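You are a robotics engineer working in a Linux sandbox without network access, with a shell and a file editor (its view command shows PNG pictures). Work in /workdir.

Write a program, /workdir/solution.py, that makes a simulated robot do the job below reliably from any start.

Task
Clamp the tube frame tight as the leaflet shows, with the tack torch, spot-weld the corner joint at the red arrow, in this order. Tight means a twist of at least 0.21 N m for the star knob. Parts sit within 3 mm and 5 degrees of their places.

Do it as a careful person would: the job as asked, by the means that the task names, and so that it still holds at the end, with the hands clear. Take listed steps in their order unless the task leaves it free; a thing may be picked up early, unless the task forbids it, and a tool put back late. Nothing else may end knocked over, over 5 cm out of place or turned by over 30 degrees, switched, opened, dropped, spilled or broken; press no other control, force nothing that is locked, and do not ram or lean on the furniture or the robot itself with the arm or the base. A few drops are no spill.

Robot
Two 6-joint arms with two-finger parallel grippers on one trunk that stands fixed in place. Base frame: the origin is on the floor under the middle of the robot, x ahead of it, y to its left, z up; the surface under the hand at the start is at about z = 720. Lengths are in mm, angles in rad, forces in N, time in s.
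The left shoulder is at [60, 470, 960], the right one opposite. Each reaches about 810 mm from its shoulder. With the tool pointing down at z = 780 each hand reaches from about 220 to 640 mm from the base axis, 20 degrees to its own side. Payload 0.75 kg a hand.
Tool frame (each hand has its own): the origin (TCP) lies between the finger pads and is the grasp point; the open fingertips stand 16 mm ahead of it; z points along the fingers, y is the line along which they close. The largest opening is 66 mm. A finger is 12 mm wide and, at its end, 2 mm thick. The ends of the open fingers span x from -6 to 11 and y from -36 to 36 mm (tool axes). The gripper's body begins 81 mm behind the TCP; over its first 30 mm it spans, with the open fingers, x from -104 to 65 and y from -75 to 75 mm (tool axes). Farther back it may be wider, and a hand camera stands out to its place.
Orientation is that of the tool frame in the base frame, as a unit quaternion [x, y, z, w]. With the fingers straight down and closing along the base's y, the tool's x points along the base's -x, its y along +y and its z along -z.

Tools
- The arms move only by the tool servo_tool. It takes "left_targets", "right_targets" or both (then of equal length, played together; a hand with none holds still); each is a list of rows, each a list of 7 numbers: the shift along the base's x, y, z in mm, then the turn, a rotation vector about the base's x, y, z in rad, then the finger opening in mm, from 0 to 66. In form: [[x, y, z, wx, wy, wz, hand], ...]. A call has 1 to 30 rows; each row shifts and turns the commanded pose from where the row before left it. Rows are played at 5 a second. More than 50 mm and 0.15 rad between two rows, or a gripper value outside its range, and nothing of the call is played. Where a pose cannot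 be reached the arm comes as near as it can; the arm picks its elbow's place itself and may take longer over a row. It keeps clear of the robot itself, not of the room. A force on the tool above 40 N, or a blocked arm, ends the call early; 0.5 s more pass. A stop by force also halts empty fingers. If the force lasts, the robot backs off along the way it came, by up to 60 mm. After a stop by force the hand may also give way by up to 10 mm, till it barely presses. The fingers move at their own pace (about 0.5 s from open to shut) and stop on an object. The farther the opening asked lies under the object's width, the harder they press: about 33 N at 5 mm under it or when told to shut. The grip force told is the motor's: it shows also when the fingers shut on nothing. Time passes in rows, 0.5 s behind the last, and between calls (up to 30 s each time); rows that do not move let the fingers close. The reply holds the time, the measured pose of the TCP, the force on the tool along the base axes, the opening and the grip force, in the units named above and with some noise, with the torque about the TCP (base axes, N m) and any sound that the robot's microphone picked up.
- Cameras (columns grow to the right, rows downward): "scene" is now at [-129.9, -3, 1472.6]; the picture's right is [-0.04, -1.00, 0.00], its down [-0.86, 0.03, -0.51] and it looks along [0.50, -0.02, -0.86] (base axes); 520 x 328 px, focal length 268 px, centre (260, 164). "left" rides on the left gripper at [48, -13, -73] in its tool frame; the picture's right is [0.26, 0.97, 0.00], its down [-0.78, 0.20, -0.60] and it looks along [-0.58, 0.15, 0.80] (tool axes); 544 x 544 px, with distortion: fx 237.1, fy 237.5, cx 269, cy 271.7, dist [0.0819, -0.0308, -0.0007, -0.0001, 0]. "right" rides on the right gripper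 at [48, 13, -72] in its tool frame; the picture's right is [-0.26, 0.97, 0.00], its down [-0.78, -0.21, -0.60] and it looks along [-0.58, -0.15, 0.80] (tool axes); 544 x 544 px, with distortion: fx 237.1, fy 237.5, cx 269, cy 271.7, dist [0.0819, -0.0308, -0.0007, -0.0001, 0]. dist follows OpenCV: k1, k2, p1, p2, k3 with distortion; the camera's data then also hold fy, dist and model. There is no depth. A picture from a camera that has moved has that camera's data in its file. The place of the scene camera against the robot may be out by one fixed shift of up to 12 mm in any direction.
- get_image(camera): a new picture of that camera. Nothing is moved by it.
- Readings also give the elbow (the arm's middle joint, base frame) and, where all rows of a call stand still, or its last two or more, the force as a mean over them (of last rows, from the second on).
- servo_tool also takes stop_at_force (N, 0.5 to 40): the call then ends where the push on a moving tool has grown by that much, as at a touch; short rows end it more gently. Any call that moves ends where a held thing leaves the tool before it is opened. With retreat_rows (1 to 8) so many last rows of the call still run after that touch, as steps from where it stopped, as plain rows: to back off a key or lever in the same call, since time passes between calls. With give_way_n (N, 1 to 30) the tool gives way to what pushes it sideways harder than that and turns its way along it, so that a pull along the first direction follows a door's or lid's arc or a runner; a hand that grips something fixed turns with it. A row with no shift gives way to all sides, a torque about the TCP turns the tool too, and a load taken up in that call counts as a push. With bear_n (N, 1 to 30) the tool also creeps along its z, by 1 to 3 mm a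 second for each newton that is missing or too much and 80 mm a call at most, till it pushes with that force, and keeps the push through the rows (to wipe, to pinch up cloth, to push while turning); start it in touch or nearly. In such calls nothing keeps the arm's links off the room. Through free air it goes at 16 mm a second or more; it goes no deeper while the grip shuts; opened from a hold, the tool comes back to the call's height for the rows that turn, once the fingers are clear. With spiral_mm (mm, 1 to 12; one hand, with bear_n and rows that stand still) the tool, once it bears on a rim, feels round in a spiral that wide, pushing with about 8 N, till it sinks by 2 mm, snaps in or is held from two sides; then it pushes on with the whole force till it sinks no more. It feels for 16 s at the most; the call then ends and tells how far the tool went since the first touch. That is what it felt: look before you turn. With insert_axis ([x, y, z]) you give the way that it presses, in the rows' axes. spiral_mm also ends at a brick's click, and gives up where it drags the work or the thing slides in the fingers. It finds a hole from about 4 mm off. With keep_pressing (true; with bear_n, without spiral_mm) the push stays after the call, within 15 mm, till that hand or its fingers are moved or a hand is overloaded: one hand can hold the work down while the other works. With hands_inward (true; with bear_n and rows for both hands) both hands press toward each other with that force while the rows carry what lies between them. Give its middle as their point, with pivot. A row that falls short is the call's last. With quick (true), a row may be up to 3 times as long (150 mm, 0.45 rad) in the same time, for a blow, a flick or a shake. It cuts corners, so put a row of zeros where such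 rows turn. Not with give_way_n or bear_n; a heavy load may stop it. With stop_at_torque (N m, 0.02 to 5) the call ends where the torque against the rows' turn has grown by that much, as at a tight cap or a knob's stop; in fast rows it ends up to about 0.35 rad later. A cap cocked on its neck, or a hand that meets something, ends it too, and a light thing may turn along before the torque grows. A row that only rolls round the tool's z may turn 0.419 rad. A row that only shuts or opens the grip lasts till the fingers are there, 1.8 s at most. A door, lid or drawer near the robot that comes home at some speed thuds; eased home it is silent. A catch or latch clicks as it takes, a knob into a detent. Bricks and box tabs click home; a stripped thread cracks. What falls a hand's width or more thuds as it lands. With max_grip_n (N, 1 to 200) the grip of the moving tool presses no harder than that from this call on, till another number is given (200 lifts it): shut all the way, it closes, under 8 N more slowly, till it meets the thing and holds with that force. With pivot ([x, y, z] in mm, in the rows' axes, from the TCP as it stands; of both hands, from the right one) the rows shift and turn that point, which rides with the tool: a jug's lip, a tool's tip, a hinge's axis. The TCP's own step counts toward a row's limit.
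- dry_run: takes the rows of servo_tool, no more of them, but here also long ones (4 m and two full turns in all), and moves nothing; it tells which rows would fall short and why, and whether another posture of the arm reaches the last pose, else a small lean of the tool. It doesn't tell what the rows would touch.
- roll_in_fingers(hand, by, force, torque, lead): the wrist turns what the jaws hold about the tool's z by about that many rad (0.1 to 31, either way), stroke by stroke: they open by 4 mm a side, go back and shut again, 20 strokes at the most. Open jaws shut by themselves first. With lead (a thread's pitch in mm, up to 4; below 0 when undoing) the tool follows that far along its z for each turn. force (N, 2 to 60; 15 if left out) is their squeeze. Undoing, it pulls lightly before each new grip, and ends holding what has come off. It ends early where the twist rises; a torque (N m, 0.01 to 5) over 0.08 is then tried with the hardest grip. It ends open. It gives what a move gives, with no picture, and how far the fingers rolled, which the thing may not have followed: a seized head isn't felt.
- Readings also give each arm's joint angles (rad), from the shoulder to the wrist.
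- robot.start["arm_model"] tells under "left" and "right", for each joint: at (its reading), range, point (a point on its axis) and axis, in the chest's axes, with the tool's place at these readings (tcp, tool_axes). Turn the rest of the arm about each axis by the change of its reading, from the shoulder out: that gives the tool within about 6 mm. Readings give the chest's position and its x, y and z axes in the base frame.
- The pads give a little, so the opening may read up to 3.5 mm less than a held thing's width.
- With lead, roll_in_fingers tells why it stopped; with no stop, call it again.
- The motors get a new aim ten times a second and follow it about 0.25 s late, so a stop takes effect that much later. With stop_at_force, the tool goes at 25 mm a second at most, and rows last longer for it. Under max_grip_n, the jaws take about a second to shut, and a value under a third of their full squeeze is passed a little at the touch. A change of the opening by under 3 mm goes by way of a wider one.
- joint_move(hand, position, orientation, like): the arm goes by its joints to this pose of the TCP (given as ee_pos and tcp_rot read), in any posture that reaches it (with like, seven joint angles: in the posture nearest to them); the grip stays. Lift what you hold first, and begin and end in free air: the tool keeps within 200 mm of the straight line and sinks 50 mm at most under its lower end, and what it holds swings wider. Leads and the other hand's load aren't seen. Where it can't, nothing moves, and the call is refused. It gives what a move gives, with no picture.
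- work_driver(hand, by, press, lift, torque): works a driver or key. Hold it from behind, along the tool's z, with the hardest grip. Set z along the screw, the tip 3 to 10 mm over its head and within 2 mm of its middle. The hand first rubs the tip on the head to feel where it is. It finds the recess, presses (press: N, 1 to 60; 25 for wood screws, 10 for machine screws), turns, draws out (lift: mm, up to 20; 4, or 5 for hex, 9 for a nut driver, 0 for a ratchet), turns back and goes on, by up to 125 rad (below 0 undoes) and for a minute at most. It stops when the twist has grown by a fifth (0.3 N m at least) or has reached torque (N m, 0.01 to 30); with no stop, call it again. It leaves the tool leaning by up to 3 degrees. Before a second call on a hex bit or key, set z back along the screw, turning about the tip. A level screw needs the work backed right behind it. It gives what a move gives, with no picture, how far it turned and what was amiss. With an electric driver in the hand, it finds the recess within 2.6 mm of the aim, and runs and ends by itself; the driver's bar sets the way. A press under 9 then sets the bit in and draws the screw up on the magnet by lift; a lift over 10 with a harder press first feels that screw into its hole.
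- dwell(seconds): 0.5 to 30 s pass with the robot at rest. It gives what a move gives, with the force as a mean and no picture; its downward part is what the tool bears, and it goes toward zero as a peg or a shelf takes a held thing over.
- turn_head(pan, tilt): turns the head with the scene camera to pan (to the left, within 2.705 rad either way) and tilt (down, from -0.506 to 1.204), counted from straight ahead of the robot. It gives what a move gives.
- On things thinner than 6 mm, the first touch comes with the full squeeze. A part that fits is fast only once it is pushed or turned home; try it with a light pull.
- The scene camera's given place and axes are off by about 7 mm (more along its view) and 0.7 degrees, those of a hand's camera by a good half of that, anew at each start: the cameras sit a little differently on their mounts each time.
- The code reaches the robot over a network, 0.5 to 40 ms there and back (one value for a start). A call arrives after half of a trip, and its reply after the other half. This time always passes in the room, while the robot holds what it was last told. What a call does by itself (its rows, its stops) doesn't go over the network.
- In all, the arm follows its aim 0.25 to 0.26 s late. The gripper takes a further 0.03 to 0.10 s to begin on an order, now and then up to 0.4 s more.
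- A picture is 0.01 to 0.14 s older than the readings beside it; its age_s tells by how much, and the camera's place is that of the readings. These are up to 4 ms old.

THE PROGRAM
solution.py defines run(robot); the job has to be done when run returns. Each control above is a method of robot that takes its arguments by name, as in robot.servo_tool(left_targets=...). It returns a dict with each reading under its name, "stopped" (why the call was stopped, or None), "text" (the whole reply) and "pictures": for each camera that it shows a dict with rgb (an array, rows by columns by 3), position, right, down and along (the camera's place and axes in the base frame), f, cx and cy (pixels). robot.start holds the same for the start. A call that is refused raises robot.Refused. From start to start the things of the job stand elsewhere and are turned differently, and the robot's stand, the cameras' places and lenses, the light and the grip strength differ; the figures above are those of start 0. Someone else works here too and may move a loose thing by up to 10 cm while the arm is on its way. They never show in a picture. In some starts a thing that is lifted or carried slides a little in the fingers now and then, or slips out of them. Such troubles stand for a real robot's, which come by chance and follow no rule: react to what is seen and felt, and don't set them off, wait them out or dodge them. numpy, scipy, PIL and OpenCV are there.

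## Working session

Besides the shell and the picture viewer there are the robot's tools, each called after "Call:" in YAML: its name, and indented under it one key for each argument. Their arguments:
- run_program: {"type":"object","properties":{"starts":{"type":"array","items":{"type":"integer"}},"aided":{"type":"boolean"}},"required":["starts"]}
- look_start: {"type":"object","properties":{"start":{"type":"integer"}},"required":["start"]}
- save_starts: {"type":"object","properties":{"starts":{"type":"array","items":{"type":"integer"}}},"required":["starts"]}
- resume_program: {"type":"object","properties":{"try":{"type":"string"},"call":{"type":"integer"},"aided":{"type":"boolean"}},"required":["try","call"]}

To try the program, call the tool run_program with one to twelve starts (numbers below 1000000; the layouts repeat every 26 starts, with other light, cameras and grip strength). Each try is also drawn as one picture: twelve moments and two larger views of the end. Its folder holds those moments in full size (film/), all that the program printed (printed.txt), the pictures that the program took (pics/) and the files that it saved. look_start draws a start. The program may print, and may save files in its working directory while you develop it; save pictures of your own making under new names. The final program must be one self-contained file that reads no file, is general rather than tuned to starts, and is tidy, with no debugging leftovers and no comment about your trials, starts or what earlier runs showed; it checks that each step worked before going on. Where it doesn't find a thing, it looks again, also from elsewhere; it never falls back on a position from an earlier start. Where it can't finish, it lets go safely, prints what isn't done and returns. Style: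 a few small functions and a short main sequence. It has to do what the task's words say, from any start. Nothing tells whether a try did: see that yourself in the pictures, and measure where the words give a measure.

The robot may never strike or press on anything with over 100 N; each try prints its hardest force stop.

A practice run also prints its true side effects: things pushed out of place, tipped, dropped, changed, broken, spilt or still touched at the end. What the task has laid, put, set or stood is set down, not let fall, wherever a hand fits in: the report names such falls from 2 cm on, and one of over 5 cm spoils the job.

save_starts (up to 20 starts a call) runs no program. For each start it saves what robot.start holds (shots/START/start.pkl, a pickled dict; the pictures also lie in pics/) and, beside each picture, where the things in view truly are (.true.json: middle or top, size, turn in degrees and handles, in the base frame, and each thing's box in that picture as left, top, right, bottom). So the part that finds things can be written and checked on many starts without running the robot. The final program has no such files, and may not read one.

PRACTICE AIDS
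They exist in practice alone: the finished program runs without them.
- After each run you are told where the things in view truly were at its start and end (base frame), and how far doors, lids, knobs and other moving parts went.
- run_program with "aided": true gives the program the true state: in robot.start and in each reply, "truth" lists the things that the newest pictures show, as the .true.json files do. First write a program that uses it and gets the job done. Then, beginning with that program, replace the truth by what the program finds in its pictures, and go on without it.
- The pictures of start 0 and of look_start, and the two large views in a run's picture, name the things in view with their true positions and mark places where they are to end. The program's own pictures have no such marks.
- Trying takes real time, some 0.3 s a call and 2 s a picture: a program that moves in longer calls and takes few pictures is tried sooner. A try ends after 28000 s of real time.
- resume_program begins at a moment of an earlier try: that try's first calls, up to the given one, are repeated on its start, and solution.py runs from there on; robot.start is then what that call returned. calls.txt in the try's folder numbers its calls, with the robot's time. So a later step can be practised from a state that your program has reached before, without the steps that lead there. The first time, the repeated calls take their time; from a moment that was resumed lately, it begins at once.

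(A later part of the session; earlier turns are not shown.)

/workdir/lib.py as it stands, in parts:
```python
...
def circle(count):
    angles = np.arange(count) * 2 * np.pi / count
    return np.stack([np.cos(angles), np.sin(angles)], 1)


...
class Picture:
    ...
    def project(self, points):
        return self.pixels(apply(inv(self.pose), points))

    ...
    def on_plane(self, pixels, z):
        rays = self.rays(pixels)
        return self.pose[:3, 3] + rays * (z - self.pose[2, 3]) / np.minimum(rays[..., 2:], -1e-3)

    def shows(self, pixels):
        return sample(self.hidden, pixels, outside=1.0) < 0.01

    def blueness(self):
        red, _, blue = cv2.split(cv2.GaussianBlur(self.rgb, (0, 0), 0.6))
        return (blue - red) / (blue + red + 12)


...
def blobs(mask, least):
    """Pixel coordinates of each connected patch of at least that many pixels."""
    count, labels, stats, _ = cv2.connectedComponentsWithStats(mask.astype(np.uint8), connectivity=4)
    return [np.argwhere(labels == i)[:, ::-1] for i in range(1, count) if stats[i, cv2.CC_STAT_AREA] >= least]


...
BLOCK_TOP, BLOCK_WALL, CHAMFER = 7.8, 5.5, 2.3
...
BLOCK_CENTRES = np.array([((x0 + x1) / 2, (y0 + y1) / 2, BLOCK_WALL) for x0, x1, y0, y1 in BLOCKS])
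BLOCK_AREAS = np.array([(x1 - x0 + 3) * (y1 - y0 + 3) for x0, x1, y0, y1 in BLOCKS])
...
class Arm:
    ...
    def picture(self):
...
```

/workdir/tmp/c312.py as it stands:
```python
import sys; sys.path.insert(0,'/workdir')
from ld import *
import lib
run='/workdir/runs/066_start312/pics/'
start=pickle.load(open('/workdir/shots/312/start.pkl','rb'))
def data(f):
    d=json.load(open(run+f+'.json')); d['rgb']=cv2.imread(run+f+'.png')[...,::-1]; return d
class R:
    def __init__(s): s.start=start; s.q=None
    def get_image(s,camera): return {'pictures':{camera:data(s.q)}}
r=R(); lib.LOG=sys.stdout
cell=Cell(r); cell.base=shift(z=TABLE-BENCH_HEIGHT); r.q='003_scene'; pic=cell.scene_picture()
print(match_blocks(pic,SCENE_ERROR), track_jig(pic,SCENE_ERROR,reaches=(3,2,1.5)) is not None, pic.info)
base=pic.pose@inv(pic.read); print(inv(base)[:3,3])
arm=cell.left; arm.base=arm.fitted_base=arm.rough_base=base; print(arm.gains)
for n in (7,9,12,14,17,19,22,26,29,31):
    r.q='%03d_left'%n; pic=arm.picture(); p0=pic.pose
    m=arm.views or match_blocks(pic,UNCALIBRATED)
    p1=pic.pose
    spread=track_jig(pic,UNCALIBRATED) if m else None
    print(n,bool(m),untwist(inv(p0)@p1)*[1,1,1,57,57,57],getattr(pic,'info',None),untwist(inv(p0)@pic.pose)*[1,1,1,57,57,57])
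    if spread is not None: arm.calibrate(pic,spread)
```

```bash
cd /workdir && cat src/e_plan.py src/z_main.py && python3 build.py && python3 tmp/c312.py
```

```text
# ---------------------------------------------------------------- planning

STUD_TOP = 40.0
STUDS = [span(-4, 4, y - 4, y + 4, 0, STUD_TOP) for y in (-100, 100)]
PLATE = span(-135, 135, -190, 190, TABLE, 0)
JIG = [PLATE] + [span(*block, 0, BLOCK_TOP) for block in BLOCKS]
GROUND = [span(-195, 530, -615, 615, -60, TABLE - 5), PLATE, span(-113.5, 113.5, -173.5, 173.5, TABLE, 3)]
SURROUNDINGS = [span(272, 500, 50, 490, TABLE, 400), span(335, 600, -620, -290, TABLE, 400),
                span(520, 700, -900, 900, TABLE, 900)]
BUTTON_BOX = [span(-42, 22, -38, 34, -45, -3), span(-18, 12, -14, 14, -3, 7)]
TRUNK = [span(-300, 195, -620, 620, 0, 835), span(-60, 165, 365, 575, 0, 1000), span(-60, 165, -575, -365, 0, 1000)]
STAND = [span(-73, 71, -32, 32, -103, -96), *(span(x - 6, x + 6, -28, 28, -103, -3) for x in (-50, 50))]
GRIP_DEPTH = {"clamp bar": 8.0, "star knob": 15.0}
RESTS = ([(-58, y, np.pi / 2) for y in (0, -50, 50, -100, 100)] + [(x, 0, 0) for x in (-28, 0, 28)]
         + [(-65, y, (-1) ** k * np.pi / 4) for k, y in enumerate(range(125, -126, -50))]
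         + [(-163, y, np.pi / 2) for y in (0, -80, 80)])
FINGER_GAP, HOVER, STROKE, REGRASP_COST, EDGE_COST = 4.0, 28.0, np.pi / 3, 7.0, 5.0
UP = np.array([0, 0, HOVER])


def clearance(points, boxes):
    """The least distance between the points and the boxes."""
    low, high = points.min(0), points.max(0)
    near = [box for box in boxes
            if (abs(box[0][:3, 3] - (low + high) / 2) < (high - low) / 2 + abs(box[0][:3, :3]) @ box[1] + 30).all()]
    return min([30.0] + [distance_to(box, points).min() for box in near])


def grasps(part):
    """Ways to hold a part by its top: (cost, the tool's pose in the part's frame). The hand leans along it."""
    length, _, top = part.half
    offsets = {160: (0, 25, 50, 70, 90, 110, 125, 140), 79.5: (0, 20, 40, 55), 39.5: (0, 12, 24, 32), 16: (0,)}[length]
    for offset in sorted({*offsets, *(-o for o in offsets)}):
        for lean in (-36, -28, -20, -10, 0, 12, 24, 33, 40, 47, 55, 63):
            depth = GRIP_DEPTH.get(part.kind, 11.0) - 6 * abs(np.sin(lean * DEG))
            grasp = shift(offset, 0, top - depth) @ ry(-lean * DEG) @ DOWN @ inv(FINGERTIP)
            mark = apply(inv(grasp), [-106 if part.kind == "clamp bar" else -length, 0, top])
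            unseen = mark[0] - 48 > 0.2 * (mark[2] + 72) and part.kind != "long tube"
            grazing = part.kind == "star knob" and lean > 24
            yield (offset / 45) ** 2 * (1 + length / 160) + ((lean + 5) / 24) ** 2 + unseen + 8 * grazing, grasp


def equal_poses(part, pose):
    """The poses that the part's symmetry makes the same."""
    count = 24 if part.kind == "star knob" else 2
    return [(0.0, pose @ rz(2 * np.pi * k / count)) for k in range(count)]


def skewed_poses(part, grasp):
    """Also poses a little off, into which the shutting fingers turn the part about the grasp."""
    poses, pivot = equal_poses(part, part.pose), shift(x=(grasp @ FINGERTIP)[0, 3])
    if part.kind == "star knob":
        return poses
    widest = min(2 * (part.half[0] - abs(pivot[0, 3])), 45) if part.half[0] < 100 else 0
    return [(cost + (roll / 6) ** 2 + (yaw / 9) ** 2, pose @ pivot @ rz(yaw * DEG) @ rx(roll * DEG) @ inv(pivot))
            for cost, pose in poses for roll in (0, -9, 9, -18, 18) for yaw in range(-45, 46, 15) if abs(yaw) <= widest]


def opening_for(part, grasp):
    """The opening with which the fingers pass a part, from the tool's pose in the part's frame."""
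    if part.kind == "star knob":
        return 2 * (part.half[1] + FINGER_GAP)
    along, _, up = abs(grasp[:3, 1])
    return 2 * (part.half[1] + FINGER_GAP) + 45 * along + 22 * up


class Stop:
    """How a hand takes or leaves a part: the tool's pose there, the shift by which it comes and goes,
    and, if need be, the one by which it first pulls the part from under something."""

    def __init__(self, cost, tool, away, opening, pull=None):
        self.cost, self.tool, self.away, self.opening, self.pull = cost, tool, away, opening, pull


def overhead_of(at, boxes):
    """The boxes that stand high near a pose, with a margin."""
    return [(pose, half + 2) for pose, half in boxes
            if pose[2, 3] > at[2, 3] + 30 and distance_to((pose, half), at[:3, 3]) < 160]


def room_along(points, way, boxes, overhead):
    """The room that points have among the boxes on that way, and from there straight up past those overhead."""
    swept = [points + u * way for u in (0.25, 0.5, 0.75, 1)]
    rising = [clearance(swept[-1] + [0, 0, z], overhead) for z in range(0, 100, 14) if overhead]
    return min([clearance(np.concatenate(swept), boxes), *rising])


def pulls_for(part, boxes):
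    """Where a part cannot be lifted freely, the low shifts after which it can; the shortest first."""
    load, overhead = apply(part.pose, part.points), overhead_of(part.pose, boxes)
    pulls = [np.r_[length * way, 7] for length in (25, 40, 60) for way in circle(8)]
    blocked = room_along(load, UP, overhead, overhead) < 8
    return [pull for pull in pulls if blocked and room_along(load, pull, boxes, overhead) > 5][:8]


def stops_at(arm, tool, part, at, boxes, pulls):
    """The ways to come to a tool's pose, from above or along the fingers, and to go off with the part:
    each with its added cost and the room that it leaves."""
    opening, overhead = opening_for(part, inv(at) @ tool), overhead_of(at, boxes)
    hand, load = apply(tool, hand_points(opening)), apply(at, part.points)
    for extra, away in enumerate((UP, -2 * HOVER * tool[:3, 2] * [1, 1, 0.35])):
        room = room_along(hand, away, boxes, overhead) if arm.spare_reach(shift(*away) @ tool) >= 0 else -1
        yield Stop(extra, tool, away, opening), min(room, room_along(load, away, overhead, overhead))
        for pull in pulls if room > 0 else ():
            if arm.spare_reach(shift(*pull) @ tool) >= 0:
                yield Stop(extra + 1.5, tool, away, opening, pull), min(room, room_along(hand, pull, boxes, overhead))


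def best_stop(arm, part, grasp, poses, at, boxes, sweep=(0,), pulls=()):
    """The best stop for this grasp at one of the poses of a part that lies `at`; None if there is none.
    `sweep` gives the turns about the vertical that the hand must be able to make there."""
    best = Stop(np.inf, None, None, None)
    for cost, pose in sorted(poses, key=lambda item: item[0]):
        tool = pose @ grasp
        if cost > best.cost or norm(wrist_of(tool) - arm.root) > REACH:
            continue
        tools = [pose @ rz(angle) @ grasp for angle in sweep]
        spare = min(arm.spare_reach(shift(z=z) @ t) for t in tools for z in (0, HOVER))
        cost += 6 * np.exp(-spare / 6) + 0.15 * abs(arm.joints_for(tool)[5])
        if spare < 0 or cost > best.cost or np.ptp([arm.joints_for(t)[5] for t in tools]) > 3.5:
            continue
        hand = hand_points(opening_for(part, inv(at) @ tool))
        room = min(clearance(apply(t, hand), boxes) for t in tools)
        for stop, free in stops_at(arm, tool, part, at, boxes, pulls) if room > 0 else ():
            stop.cost += cost + 12 * np.exp(-min(room, free) / 2.5)
            if free > 0 and stop.cost < best.cost:
                best = stop
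            if free >= min(room, 8):
                break
    return best if best.cost < np.inf else None


def stop_to_take(arm, part, grasp, boxes, pulls):
    return best_stop(arm, part, grasp, skewed_poses(part, grasp), part.pose, boxes, pulls=pulls)


def rests_for(part, supports, others):
    """The poses in which the part would lie steady and free, to be taken anew."""
    for place in RESTS:
        rested = lay(part.kind, *place, supports)
        bottom, spread = rested.pose[2, 3] - part.half[2], grid(*[np.linspace(-1, 1, 21)] * 2, [0])
        borne = spread[heights_under(apply(rested.pose, spread * part.half), supports) > bottom - 1, :2]
        around = apply(rested.pose, spread * (part.half + 6))
        if (min(*borne.max(0), *-borne.min(0)) > 0.35 and heights_under(around, supports).max() < bottom + 1
                and clearance(around, others) > 4 and norm(rested.pose[:2, 3] - part.pose[:2, 3]) > 20):
            yield rested.pose


def shoves(arms, part, supports, boxes):
    """The free places to which shut fingers can push a part: the part there, an arm, and its four poses on the way."""
    hand, level = hand_points(0), part.half[2] - GRIP_DEPTH.get(part.kind, 11.0)
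    for share, face in itertools.product((1, 2), (0, 2, 1, 3)):
        heading, behind_it = part.pose @ rz(face * np.pi / 2), part.half[face % 2] + 15
        way = heading[:3, 0] * share * (10 + behind_it / 2)
        moved = lay(part.kind, *(part.pose[:3, 3] + way)[:2], yaw_of(part.pose), supports)
        passed = np.concatenate([apply(part.pose, part.points * 0.7) + u * way for u in (0.5, 1)])
        if moved.pose[2, 3] > part.pose[2, 3] + 1 or clearance(passed, boxes) < 0:
            continue
        for lean, yaw, arm in itertools.product((0, 20, -20, 40), range(4), arms):
            start = heading @ shift(-behind_it, 0, level) @ rz(yaw * np.pi / 2) @ ry(-lean * DEG) @ DOWN @ inv(FINGERTIP)
            end = shift(*way + 9 * heading[:3, 0]) @ start
            tools = [shift(z=HOVER) @ start, start, end, shift(z=HOVER) @ shift(*-3 * heading[:3, 0]) @ end]
            swept = np.concatenate([apply(tool, hand) for tool in (*tools, *line(start, end, 20))])
            if min(map(arm.spare_reach, tools)) > 0 and clearance(swept, boxes) > 1:
                yield moved, (arm, tools)
                break


class Leg:
    """One carry: an arm takes the part with a grasp and leaves it at a pose."""

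    def __init__(self, arm, grasp, take, leave, cost):
        self.arm, self.grasp, self.take, self.leave, self.cost = arm, grasp, take, leave, cost


def plan_leg(arms, part, goal, rests, boxes):
    """The first carry on the cheapest way to the goal: straight there, or to one of the rests,
    where the part can be taken anew. Gives it and whether it ends at the goal; None if there is no way."""
    sweep = (0, -STROKE / 2, STROKE / 2) if part.kind == "star knob" else (0,)
    ways, pulls = [], pulls_for(part, boxes)
    for arm, (cost, grasp) in itertools.product(arms, grasps(part)):
        take = stop_to_take(arm, part, grasp, boxes, pulls)
        leave = best_stop(arm, part, grasp, equal_poses(part, goal), goal, boxes, sweep)
        ways.append((arm, grasp, cost, take, leave))
    plans = [(Leg(arm, grasp, take, leave, 2 * cost + take.cost + leave.cost), True)
             for arm, grasp, cost, take, leave in ways if take and leave]
    for rest in rests:
        if any(leg.cost < REGRASP_COST + 4 for leg, _ in plans):
            break
        first, second = [], []
        for arm, grasp, cost, take, leave in ways:
            stop = best_stop(arm, part, grasp, equal_poses(part, rest), rest, boxes) if take or leave else None
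            if stop and take:
                first.append(Leg(arm, grasp, take, stop, cost + take.cost + stop.cost))
            if stop and leave:
                second.append(2 * cost + stop.cost + leave.cost)
        if first and second:
            leg = min(first, key=lambda leg: leg.cost)
            leg.cost += min(second) + REGRASP_COST + EDGE_COST * (distance_to(PLATE, rest[:3, 3] * [1, 1, 0]) > 0)
            plans.append((leg, False))
    return min(plans, key=lambda plan: plan[0].cost, default=None)


# ---------------------------------------------------------------- the job

SEATS = ([("long tube", flat(x, 0, 10, np.pi / 2)) for x in (-90, 90)]
         + [("cross tube", flat(0, y, 10)) for y in (-150, 150, -50, 50)]
         + [("short tube", flat(x, y, 10, np.pi / 2)) for y in (100, -100, 0) for x in (35, -35)]
         + [("clamp bar", flat(0, 0, 25, np.pi / 2))])
TUBE_SEATS = SEATS[:12]  #DBG


def set_up(cell):
    cell.find_station()
    cell.survey()
    for arm in cell.arms:
        cell.calibrate(arm)
    cell.survey()


def fill_seats(cell, count):
    """Sees to it that the leaflet's first so many parts are in their seats."""
    for kind, seat in SEATS[:count]:
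        cell.bring(kind, seat, insert_bar if kind == "clamp bar" else insert_tube)


def lay_tubes(cell):
    for count in range(1, len(SEATS)):
        cell.persist(fill_seats, count)
        cell.robot.checkpoint(cell)  #DBG


def lay_bar(cell):
    cell.survey()
    cell.persist(fill_seats, len(SEATS))
    cell.robot.checkpoint(cell)  #DBG


def tighten_knobs(cell):
    for y in (100, -100):
        cell.persist(clamp, flat(0, y, KNOB_STARTED))
        cell.robot.checkpoint(cell)  #DBG


def tack_joint(cell):
    cell.persist(weld)


def job(cell):
    steps = [set_up, lay_tubes, lay_bar, tighten_knobs, tack_joint]
    try:
        while steps:
            steps[0](cell)
            steps.pop(0)
    except (Failed, cell.robot.Refused) as trouble:
        print(f"Stopped, as {trouble}. Not done:", ", ".join(step.__name__.replace("_", " ") for step in steps))
        import traceback; log(traceback.format_exc())  #DBG
    try:
        cell.let_go()
    except (Failed, cell.robot.Refused) as trouble:
        print(f"The hands are not clear, as {trouble}.")


def run(robot):
    import sys; sys.path.insert(0, "/workdir"); import dbg; return dbg.run(robot, globals())  #DBG
    job(Cell(robot))
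1932 lines
True True (652, 581, np.float64(0.86), 0.13)
[470.97 -55.39 718.86]
[0.98 0.99 1.03]
7 False [ 33.32 -13.89 -10.35  -0.01  -2.39   3.18] None [ 33.32 -13.89 -10.35  -0.01  -2.39   3.18]
9 False [-36.32  34.42  18.64  -0.     0.    -0.  ] None [-36.32  34.42  18.64  -0.     0.    -0.  ]
12 False [23.78 -9.21 -2.03 -0.45 -1.92  3.45] None [23.78 -9.21 -2.03 -0.45 -1.92  3.45]
14 False [ 0.  0.  0. -0.  0. -0.] None [ 0.  0.  0. -0.  0. -0.]
17 False [ 111.04 -554.3  -470.81    1.     -2.37    3.03] None [ 111.04 -554.3  -470.81    1.     -2.37    3.03]
19 False [ 0. -0.  0. -0. -0.  0.] None [ 0. -0.  0. -0. -0.  0.]
22 False [-0.  0.  0.  0.  0. -0.] None [-0.  0.  0.  0.  0. -0.]
26 False [ 220.   -100.65  -76.03   -0.02  -14.42   19.03] None [ 220.   -100.65  -76.03   -0.02  -14.42   19.03]
29 False [-0. -0.  0. -0.  0. -0.] None [-0. -0.  0. -0.  0. -0.]
31 False [0. 0. 0. 0. 0. 0.] None [0. 0. 0. 0. 0. 0.]
```

```bash
cd /workdir && cat > tmp/c312b.py <<'E'
exec(open('/workdir/tmp/c312.py').read().split("for n in (7")[0])
tiles=[]
for n in (7,9,12,14):
    r.q='%03d_left'%n; pic=arm.picture()
    b=pic.blueness()
    allp=blobs(b>0.12,12)
    patches=[p for p in allp if pic.shows(p + [[[3, 3]], [[-3, -3]]]).all()]
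    shapes = [cv2.minAreaRect(pic.on_plane(p, BLOCK_WALL)[:, :2].astype(np.float32)) for p in patches]
    print(n,len(allp),len(patches),[(np.round(s[0]).tolist(),np.round(s[1]).tolist()) for s in shapes])
    im=np.clip(pic.rgb*1.3,0,255).astype(np.uint8)[...,::-1].copy()
    m=im.copy(); m[b>0.12]=(0,0,255)
    for p in patches: m[p[:,1],p[:,0]]=(0,255,0)
    m[pic.hidden>0]//=2
    for c in pic.project(BLOCK_CENTRES): cv2.circle(m,tuple(c.astype(int).tolist()),2,(0,255,255),-1)
    tiles.append(np.vstack([im,m]))
cv2.imwrite('/workdir/tmp/a.png',cv2.resize(np.hstack(tiles),None,fx=0.8,fy=0.8,interpolation=cv2.INTER_AREA))
print(np.sort(BLOCK_AREAS).round())
E
python3 tmp/c312b.py
```

```text
True True (652, 581, np.float64(0.86), 0.13)
[470.97 -55.39 718.86]
[0.98 0.99 1.03]
7 18 8 [([-90.0, 142.0], [42.0, 15.0]), ([-66.0, 69.0], [39.0, 90.0]), ([1.0, 73.0], [56.0, 90.0]), ([11.0, -41.0], [58.0, 98.0]), ([79.0, -36.0], [42.0, 97.0]), ([92.0, -157.0], [43.0, 106.0]), ([140.0, -141.0], [20.0, 79.0]), ([122.0, -239.0], [48.0, 26.0])]
9 17 8 [([-93.0, 142.0], [44.0, 15.0]), ([-1.0, 69.0], [57.0, 96.0]), ([7.0, -54.0], [59.0, 110.0]), ([79.0, -50.0], [43.0, 110.0]), ([15.0, -189.0], [61.0, 126.0]), ([91.0, -184.0], [45.0, 127.0]), ([143.0, -166.0], [21.0, 95.0]), ([122.0, -278.0], [52.0, 39.0])]
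12 20 8 [([-93.0, 156.0], [43.0, 17.0]), ([-115.0, 74.0], [16.0, 65.0]), ([12.0, -22.0], [60.0, 96.0]), ([79.0, -17.0], [46.0, 95.0]), ([109.0, 84.0], [23.0, 64.0]), ([142.0, -121.0], [25.0, 80.0]), ([406.0, 114.0], [21.0, 17.0]), ([554.0, 129.0], [30.0, 22.0])]
14 15 4 [([3.0, 88.0], [62.0, 96.0]), ([116.0, -178.0], [53.0, 143.0]), ([169.0, -156.0], [29.0, 109.0]), ([157.0, -279.0], [61.0, 48.0])]
[ 683.  683.  683.  683. 1001. 1001. 1001. 1001. 3070. 3070. 3070. 3070. 3070. 3070. 4304. 4304. 4304.]
```

View /workdir/tmp/a.png

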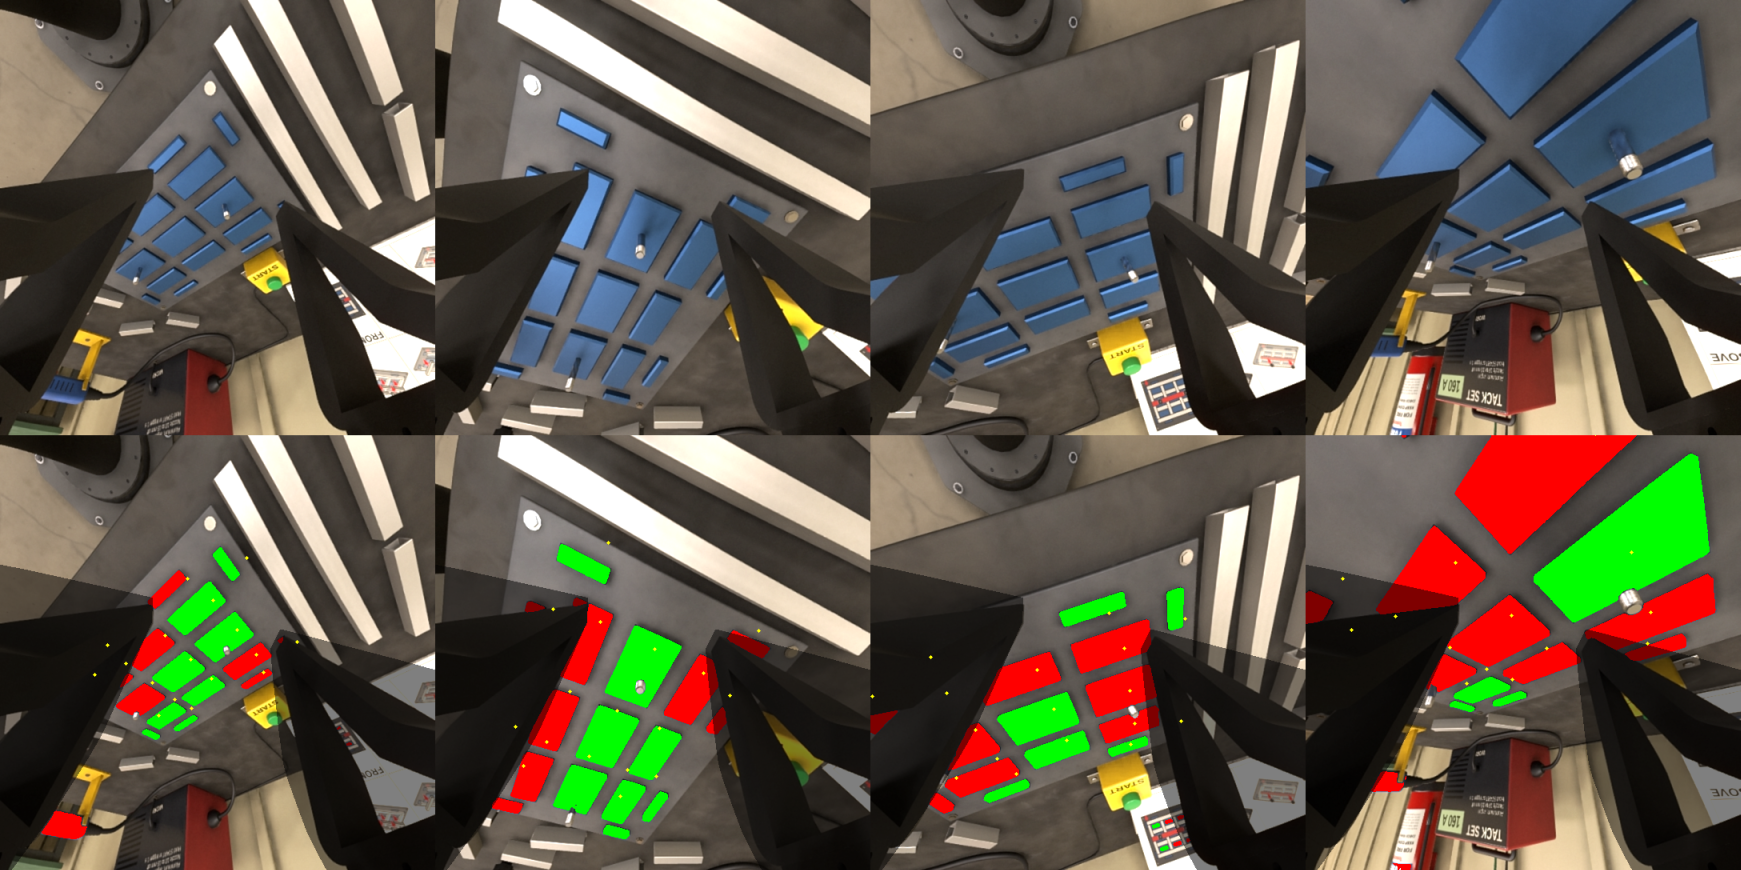

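```bash
cd /workdir && cat src/c_parts.py; cat tmp/ed.py
```

```text
# ---------------------------------------------------------------- parts

SIZES = {"long tube": (320, 20, 20), "cross tube": (159, 20, 20), "short tube": (79, 20, 20),
         "clamp bar": (320, 25, 10), "star knob": (32, 32, 20),
         "tack torch": (134, 32, 36), "nozzle": (46, 17, 17), "start button": (26, 26, 16)}
COUNTS = {"long tube": 2, "cross tube": 4, "short tube": 6, "clamp bar": 1, "star knob": 2, "tack torch": 1}
HOLE, RING, FILLETED = 5.0, 6.0, (1, 0.985, 0.91)
BARS = ("clamp bar", "long tube", "cross tube", "short tube")
MAP = np.arange(-290, 340, 2.5), np.arange(-595, 595, 2.5)
NOZZLE = shift(-155.5, 0, -57.5) @ ry(-57 * DEG) @ shift(x=23)
TORCH_ENDS = [span(-130, -65, -7, 7, -11, 8), (NOZZLE @ shift(x=6), np.array([29, 8, 8])), span(65, 110, -9, 9, -9, 9)]
TORCH_HEIGHT, BUTTON_HEIGHT = 90.2, 33.0
BALL = np.array([(a * c, a * s, b) for a, b in circle(16) for c, s in circle(16)[:8]])
ROUNDED = {"tack torch": np.concatenate([corner + 6.5 * BALL for corner in grid((-60.5, 60.5), (-9.5, 9.5), (-11.5, 11.5))]),
           "nozzle": np.array([(x, *r * way) for x, r in ((-23, 6.3), (-12, 8.3), (23, 8.5)) for way in circle(32)])}


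class Part:
    """A part as a box about its middle, with x along its length."""

    def __init__(self, kind, pose):
        self.kind, self.pose, self.half = kind, pose, np.array(SIZES[kind]) / 2
        self.score, self.placed, self.lost = 0.0, False, False
        self.points = np.concatenate([apply(inner, box_points(half, 8)) for inner, half in self.shape])
        if kind == "star knob":
            self.points = self.points[norm(self.points[:, :2], axis=1) < 17.5]

    @property
    def shape(self):
        return [(np.eye(4), self.half), *(TORCH_ENDS if self.kind == "tack torch" else ())]

    @property
    def box(self):
        return self.pose, self.half * ([0.9, 0.9, 1] if self.kind == "star knob" else 1)

    @property
    def boxes(self):
        return [self.box] + carried(self.pose, self.shape[1:])

    @property
    def on_table(self):
        return self.pose[2, 3] - self.half[2] < TABLE + 2.5

    def off(self, pose):
        """How far the lower edges of both ends lie from where they would in that pose, along its axes."""
        ends = self.half * [[-1, 0, -1], [1, 0, -1]]
        return apply(inv(pose) @ self.pose, ends) - ends


def box_points(half, spacing):
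    """Points on the faces of a box."""
    points = grid(*(np.linspace(-h, h, int(2 * h / spacing) + 2) for h in half))
    return points[(abs(points) >= np.array(half) - 1e-6).any(1)]


def distance_to(box, points):
    """Signed distances of points from a box."""
    out = abs(apply(inv(box[0]), points)) - box[1]
    return norm(np.maximum(out, 0), axis=-1) + np.minimum(out.max(-1), 0)


def paint_of(pic, kind):
    """A picture in which parts of this kind are bright: by their metal, colour or brass ring."""
    red, green, blue = cv2.split(pic.rgb)
    if kind == "star knob":
        return red - np.median(((red + 1) / (blue + 1))[(pic.grey > 25) & (pic.hidden == 0)]) * blue
    if kind == "nozzle":
        return 300 * (red - green) / (red + green + 60)
    return {"clamp bar": red - green + 40, "tack torch": blue - red}.get(kind, pic.rgb.min(2))


def rim(x, z, radius, outward):
    return [[(x + radius * u, radius * v, z), (-v, u, 0), (outward * u, outward * v, 0)] for u, v in circle(24)]


def silhouette(points, eye):
    """Edge samples round a convex body as the eye sees it."""
    seen = (points - eye) @ np.linalg.svd(eye[None])[2].T
    hull = points[cv2.convexHull((seen[:, 1:] / seen[:, :1]).astype(np.float32), returnPoints=False)[:, 0]]
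    hull = np.r_[hull, hull[:1]]
    way = np.r_[0, np.cumsum(norm(np.diff(hull, axis=0), axis=1))]
    ring = np.array([np.interp(np.arange(0, way[-1], 2.0), way, column) for column in hull.T]).T
    along = np.roll(ring, -1, 0) - np.roll(ring, 1, 0)
    out = np.cross(along, ring - eye)
    out *= np.sign((out * ring).sum(1, keepdims=True)) / norm(out, axis=1, keepdims=True)
    return np.stack([ring, along / norm(along, axis=1, keepdims=True), out], 1)


def box_edges(part, eye):
    """Edge samples of the top face, its holes and the feet of the faces turned to the eye (in the part's frame),
    the edge that each belongs to, and for each edge how many pixels it may seem to lie off."""
    a, b, c = part.half
    if part.kind == "star knob":
        return np.array(rim(0, c, RING, 1)), np.full(24, 4), np.ones(6)
    if part.kind in ROUNDED:
        edges = silhouette(ROUNDED[part.kind], eye)
        edges = edges[edges[:, 0, 0] < a - 2] if part.kind == "nozzle" else edges
        return edges, np.where(abs(edges[:, 2, 0]) > 0.3, 5, 4), np.full(6, 0.3)
    edges = outline(rectangle(-a, a, -b, b, c), 3.0, 2.5)
    group = np.round(np.arctan2(edges[:, 2, 1], edges[:, 2, 0]) / (np.pi / 2)).astype(int) % 4
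    edges[group % 2 == 1, 0] *= FILLETED if "tube" in part.kind else 1
    turned = np.array([eye[0] - a, eye[1] - b, -eye[0] - a, -eye[1] - b])
    side = turned[group] > np.where(group % 2, 6, 25)
    foot = edges[side] * [1, 1, -1] - [[0, 0, 0], [0, 0, 0], [0, 0, 1]]
    holes = rim(-100, c, HOLE, -1) + rim(100, c, HOLE, -1) if part.kind == "clamp bar" and norm(eye) < 500 else []
    blur = np.r_[np.where(turned > -2, 1.0, 0.2), 1.0, 1.0]
    return np.array([*edges, *foot, *holes]), np.r_[group, 5 - group[side] % 2, [5] * len(holes)].astype(int), blur


class Outline:
    """The edges of a part as one picture shows them."""

    def __init__(self, pic, part, boxes, ends):
        self.pic, self.view, self.field = pic, inv(pic.pose) @ part.pose, -paint_of(pic, part.kind)
        self.edges, self.group, blur = box_edges(part, inv(self.view)[:3, 3])
        self.blur = blur * min(pic.focal[0] / norm(self.view[:3, 3]) + 0.2, 1.5)
        self.end = np.isin(self.group, (0, 2, 5))
        eye, points = pic.pose[:3, 3], apply(part.pose, self.edges[:, 0])
        blend = behind(eye, eye + 4 * (points - eye), [(pose, half + 4) for pose, half in boxes if "tube" in part.kind])
        self.clear = ~behind(eye, points, boxes) & ~(self.end & {"all": False, "clear": blend, "none": True}[ends])

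    def search(self, x, reach):
        at, self.normal = edge_pixels(self.pic, self.view @ twist(x), self.edges)
        self.found, height = find_steps(self.field, at, self.normal, reach)
        self.shown = self.clear & self.pic.shows(at + 2 * self.normal) & self.pic.shows(at - 2 * self.normal)
        self.weight = np.sqrt(np.clip(height / 40, 0, 1)) * (self.shown & (height > 7))

    def errors(self, x, bias):
        off = self.pic.pixels(apply(self.view @ twist(x), self.edges[:, 0])) - self.found
        return ((off * self.normal).sum(1) - bias[self.group]) * self.weight


def fit_box(pics, part, sigma, reaches, boxes=(), ends="all"):
    """Moves a part, within sigma along and about its own axes, onto its edges in the pictures; of its ends
    "all", "none" or those count that stand "clear" of the boxes behind them.
    Gives the share of its visible edges that were found: that of its sides or of its ends, if less."""
    outlines, x = [Outline(pic, part, boxes, ends) for pic in pics], np.zeros(6 + 6 * len(pics))

    def errors(x):
        return np.concatenate([o.errors(x[:6], bias) for o, bias in zip(outlines, x[6:].reshape(-1, 6))])

    def every(name):
        return np.concatenate([getattr(o, name) for o in outlines])

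    for reach in reaches:
        for o in outlines:
            o.search(x[:6], reach)
        if np.count_nonzero(every("weight")) < 12:
            return 0.0
        x, _ = solve(errors, x, np.r_[sigma, every("blur")], max(reach / 5, 0.4))
    good, shown, end = abs(errors(x)) < 0.9 * every("weight"), every("shown"), every("end")
    part.pose = part.pose @ twist(x[:6])
    part.info = (int((shown & ~end).sum()), int((good & ~end).sum()), int((shown & end).sum()), int((good & end).sum()))  #DBG
    sides, tips = ((good & which).sum() / (shown & which).sum() if (shown & which).sum() > 3 else 0.6 for which in (~end, end))
    return min(sides, 1.4 * tips)


def on_bench(points):
    """Which points lie on the bench, in front of the leaflet and the welder."""
    x, y = points[..., 0], points[..., 1]
    return (x > -285) & (x < np.where(y > 30, 265, 335)) & (abs(y) < 620)


def heights_under(points, supports):
    """The height of the topmost of these level boxes under each point."""
    heights = np.full(len(points), TABLE)
    for pose, half in supports:
        over = (abs(apply(inv(pose), points))[:, :2] <= half[:2]).all(1)
        heights[over] = np.maximum(heights[over], pose[2, 3] + half[2])
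    return heights


def lay(kind, x, y, yaw, supports):
    """A part lying on what is there; it slants if that leaves its middle lower."""
    part = Part(kind, flat(x, y, 0, yaw))
    points = part.points * [0.95, 0.5, 0]
    heights = heights_under(apply(part.pose, points), supports)
    slants = np.arange(-30, 30.1, 0.5) * DEG * (kind != "star knob")
    middles = (heights + np.sin(slants)[:, None] * points[:, 0]).max(1) + abs(slants)
    part.pose = flat(x, y, middles.min(), yaw) @ ry(slants[middles.argmin()]) @ shift(z=part.half[2])
    return part


def paint_map(pic, kind, height, boxes):
    """The bench from above at that height: 1 where the kind's paint shows, -1 where none does,
    and 0 where nothing is seen but one of the boxes or something wide and bright.
    The bar's paint also stands out from the boxes behind it."""
    points, eye, depth = grid(*MAP, [height]), pic.pose[:3, 3], 0.85 if kind == "clamp bar" else 2
    pixels, bench = pic.project(points), on_bench(points)
    told = pic.shows(pixels) & bench
    told[told] = ~behind(eye, eye + depth * (points[told] - eye), [(pose, half + 4) for pose, half in boxes])
    paint = sample(paint_of(pic, kind), pixels)
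    paint = told * np.clip(1.4 * (paint / np.percentile(paint[told] if told.any() else 1, 45) - 2), -1, 1)
    paint, bright = (np.float32(values).reshape(len(MAP[0]), -1) for values in (paint, (paint > 0) | ~bench))
    return paint * (cv2.dilate(cv2.blur(bright, (31, 31)), np.ones((21, 21))) < 0.75)


def guess_bars(pic, kind, height, boxes):
    """Where the picture shows strips as large as this kind's top, the best first: their ends' pixels and their match."""
    length, width, _ = np.array(SIZES[kind]) / 2
    paint, steps = paint_map(pic, kind, height, boxes), np.arange(-(length // 2.5) - 5, length // 2.5 + 6) * 2.5
    best, yaws = np.zeros_like(paint), np.zeros_like(paint)
    for yaw in np.arange(0, np.pi, 6 / length):
        along, aside, _ = abs(apply(rz(-yaw), grid(steps, steps, [0]))).T.reshape(3, len(steps), -1)
        core, beyond = (along < length) & (aside < width - 3), (abs(along - length - 6) < 5) & (aside < width - 3)
        beside = (along < length) & (abs(aside - width - 5) < 3)
        core, beyond, beside = (mask / mask.sum() for mask in (core, beyond, beside))
        fill = cv2.filter2D(np.minimum(paint, 3 * paint), -1, core, borderType=cv2.BORDER_CONSTANT)
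        match = (fill > 0.25) * (fill - cv2.filter2D(paint, -1, 0.3 * (beyond + beside), borderType=cv2.BORDER_CONSTANT))
        yaws[match > best], best = yaw, np.maximum(best, match)
    peaks = np.argwhere((best > 0.35) & (best >= cv2.dilate(best, np.ones((9, 9)))))
    for i, j in sorted(peaks, key=lambda at: -best[tuple(at)])[:12]:
        yield pic.project(apply(flat(MAP[0][i], MAP[1][j], height, yaws[i, j]), [(-length, 0, 0), (length, 0, 0)])), best[i, j]


def lay_under(pic, kind, pixels, height, supports):
    """A part lying so that its top's ends, which are about that high, show at these pixels."""
    heights = np.full((2, 1), height)
    for _ in range(3):
        a, b = pic.on_plane(pixels, heights)
        part = lay(kind, *(a + b)[:2] / 2, np.arctan2(*(b - a)[1::-1]), supports)
        heights = apply(part.pose, part.half * [(-1, 0, 1), (1, 0, 1)])[:, 2:]
    return part


def overlap(a, b):
    return distance_to(a.box, apply(b.pose, box_points(b.half * [1, 0, 0], 8))).min() < 3


def fit_lying(pics, part, boxes, along=12, aside=10, ends="all"):
    """Moves a lying part that may be so many mm off onto its edges, and gives how well it fits.
    Two pictures also tell its height and slant."""
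    reach = max(aside * pics[0].focal[0] / norm(part.pose[:3, 3] - pics[0].pose[:3, 3]), 3)
    uneven = 4.0 if len(pics) > 1 else 0.01
    sigma = np.array([along, aside, uneven, 1e-5, uneven / part.half[0], aside / 100])
    return fit_box(pics, part, sigma, (reach, max(reach / 2.5, 2), min(reach / 2, 2)), boxes, ends)


def find_bars(pics, kind, boxes, supports):
    """The tubes or the bar that the pictures show besides the boxes, the clearest first."""
    found, thick = [], SIZES[kind][2]
    for pic, height in itertools.product(pics, (TABLE + thick, 12 + thick)):
        for pixels, match in guess_bars(pic, kind, height, boxes):
            for part in (lay_under(pic, kind, pixels, start, supports) for start in (height, height + 12)):
                fit = fit_lying(pics, part, boxes, ends="all" if part.on_table else "clear")
                part.score = fit + match - part.pose[2, 3] / 100
                found += [part] if fit > 0.45 and fit + match > 1.2 else []
    parts = []
    for part in sorted(found, key=lambda part: -part.score):
        if not any(overlap(part, other) for other in parts):
            parts.append(part)
    return parts


def fills_seat(pic, tube):
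    """Whether a tube's seat shows something brighter or redder than the bare plate."""
    top = apply(tube.pose, grid(np.linspace(-0.9, 0.9, 15), [0], [1]) * tube.half)
    plate = grid((-125, 125), range(-180, 181, 20), [0])
    top, plate = (np.median(sample(pic.rgb @ [2.0, -1, 0], pic.project(points))) for points in (top, plate))
    return top > 1.45 * plate


def find_torch(pic):
    """The torch in its stand, by its blue handle; None if the picture does not show it."""
    for patch in blobs(pic.blueness() > 0.12, 60):
        centre, size, angle = cv2.minAreaRect(pic.on_plane(patch, TORCH_HEIGHT)[:, :2].astype(np.float32))
        torch = Part("tack torch", flat(*centre, TORCH_HEIGHT, wrap((angle + 90 * (size[0] < size[1])) * DEG, np.pi)))
        if 120 < max(size) < 190 and on_bench(torch.pose[:3, 3]):
            if fit_box([pic], torch, np.array([12, 12, 0.01, 1e-5, 1e-5, 0.1]), (4, 2, 1.5)) > 0.6:
                return torch


def find_button(pic):
    """The green START button; None if the picture does not show it."""
    red, green, blue = cv2.split(pic.rgb)
    for patch in sorted(blobs(green > 1.15 * np.maximum(red, blue) + 8, 5), key=len, reverse=True):
        centre = pic.on_plane(patch, BUTTON_HEIGHT).mean(0)
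        if on_bench(centre):
            return Part("start button", shift(*centre))


def find_joint(pic):
    """The top of the frame's corner joint at the red arrow on the plate; None if no arrow shows."""
    points = grid(range(-134, 135, 2), range(-190, 191, 2), [0])
    red = points[sample(paint_of(pic, "nozzle"), pic.project(points)) > 55]
    return np.r_[np.sign(np.median(red[:, :2], 0)) * (80, 150), 20] if len(red) > 30 else None


def find_knobs(pic, spot, supports, boxes):
    """The knobs whose brass rings and dark holes show about a spot, besides the boxes; the clearest first."""
    steps = np.arange(-220, 221)
    pixels = pic.project(grid(steps, steps, [0]) + (*spot, TABLE + 20)).reshape(len(steps), len(steps), 2)
    brass = np.where(pic.shows(pixels), sample(paint_of(pic, "star knob"), pixels), 0).astype(np.float32)
    grey = sample(pic.grey, pixels)

    def moved(image, offset):
        return cv2.warpAffine(image, np.c_[np.eye(2), offset], image.shape)

    rises = [moved(brass, 4.9 * way) - np.maximum(moved(brass, 9.2 * way), brass) for way in circle(12)]
    dark = grey < 0.5 * np.median([moved(grey, 9.2 * way) for way in circle(8)], 0)
    score, knobs = np.partition(rises, 2, axis=0)[2] * dark, []
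    for patch in blobs(score > 7, 1):
        v, u = patch[score[patch[:, 1], patch[:, 0]].argmax()]
        for height in (TABLE, 0, BLOCK_TOP, 20, 30):
            knob = lay("star knob", *pic.on_plane(pixels[u, v], height + 20)[:2], 0, supports)
            if knob.pose[2, 3] - 10 < height + 1:
                knob.score = score[u, v]
                knobs += [] if behind(pic.pose[:3, 3], apply(knob.pose, [(0, 0, 10)]), boxes)[0] else [knob]
                break
    return sorted(knobs, key=lambda knob: -knob.score)
import glob
def path(f): return glob.glob('/workdir/src/'+f+'*')[0]
def sub(f,a,b,cnt=1):
    f=path(f); s=open(f).read(); assert a in s,(f,a); open(f,'w').write(s.replace(a,b,cnt))
def between(f,a,b,new):
    """replace from the start of a up to (not including) b; b None = to the end"""
    f=path(f); s=open(f).read(); i=s.index(a); j=len(s) if b is None else s.index(b,i+1); open(f,'w').write(s[:i]+new+s[j:])
```

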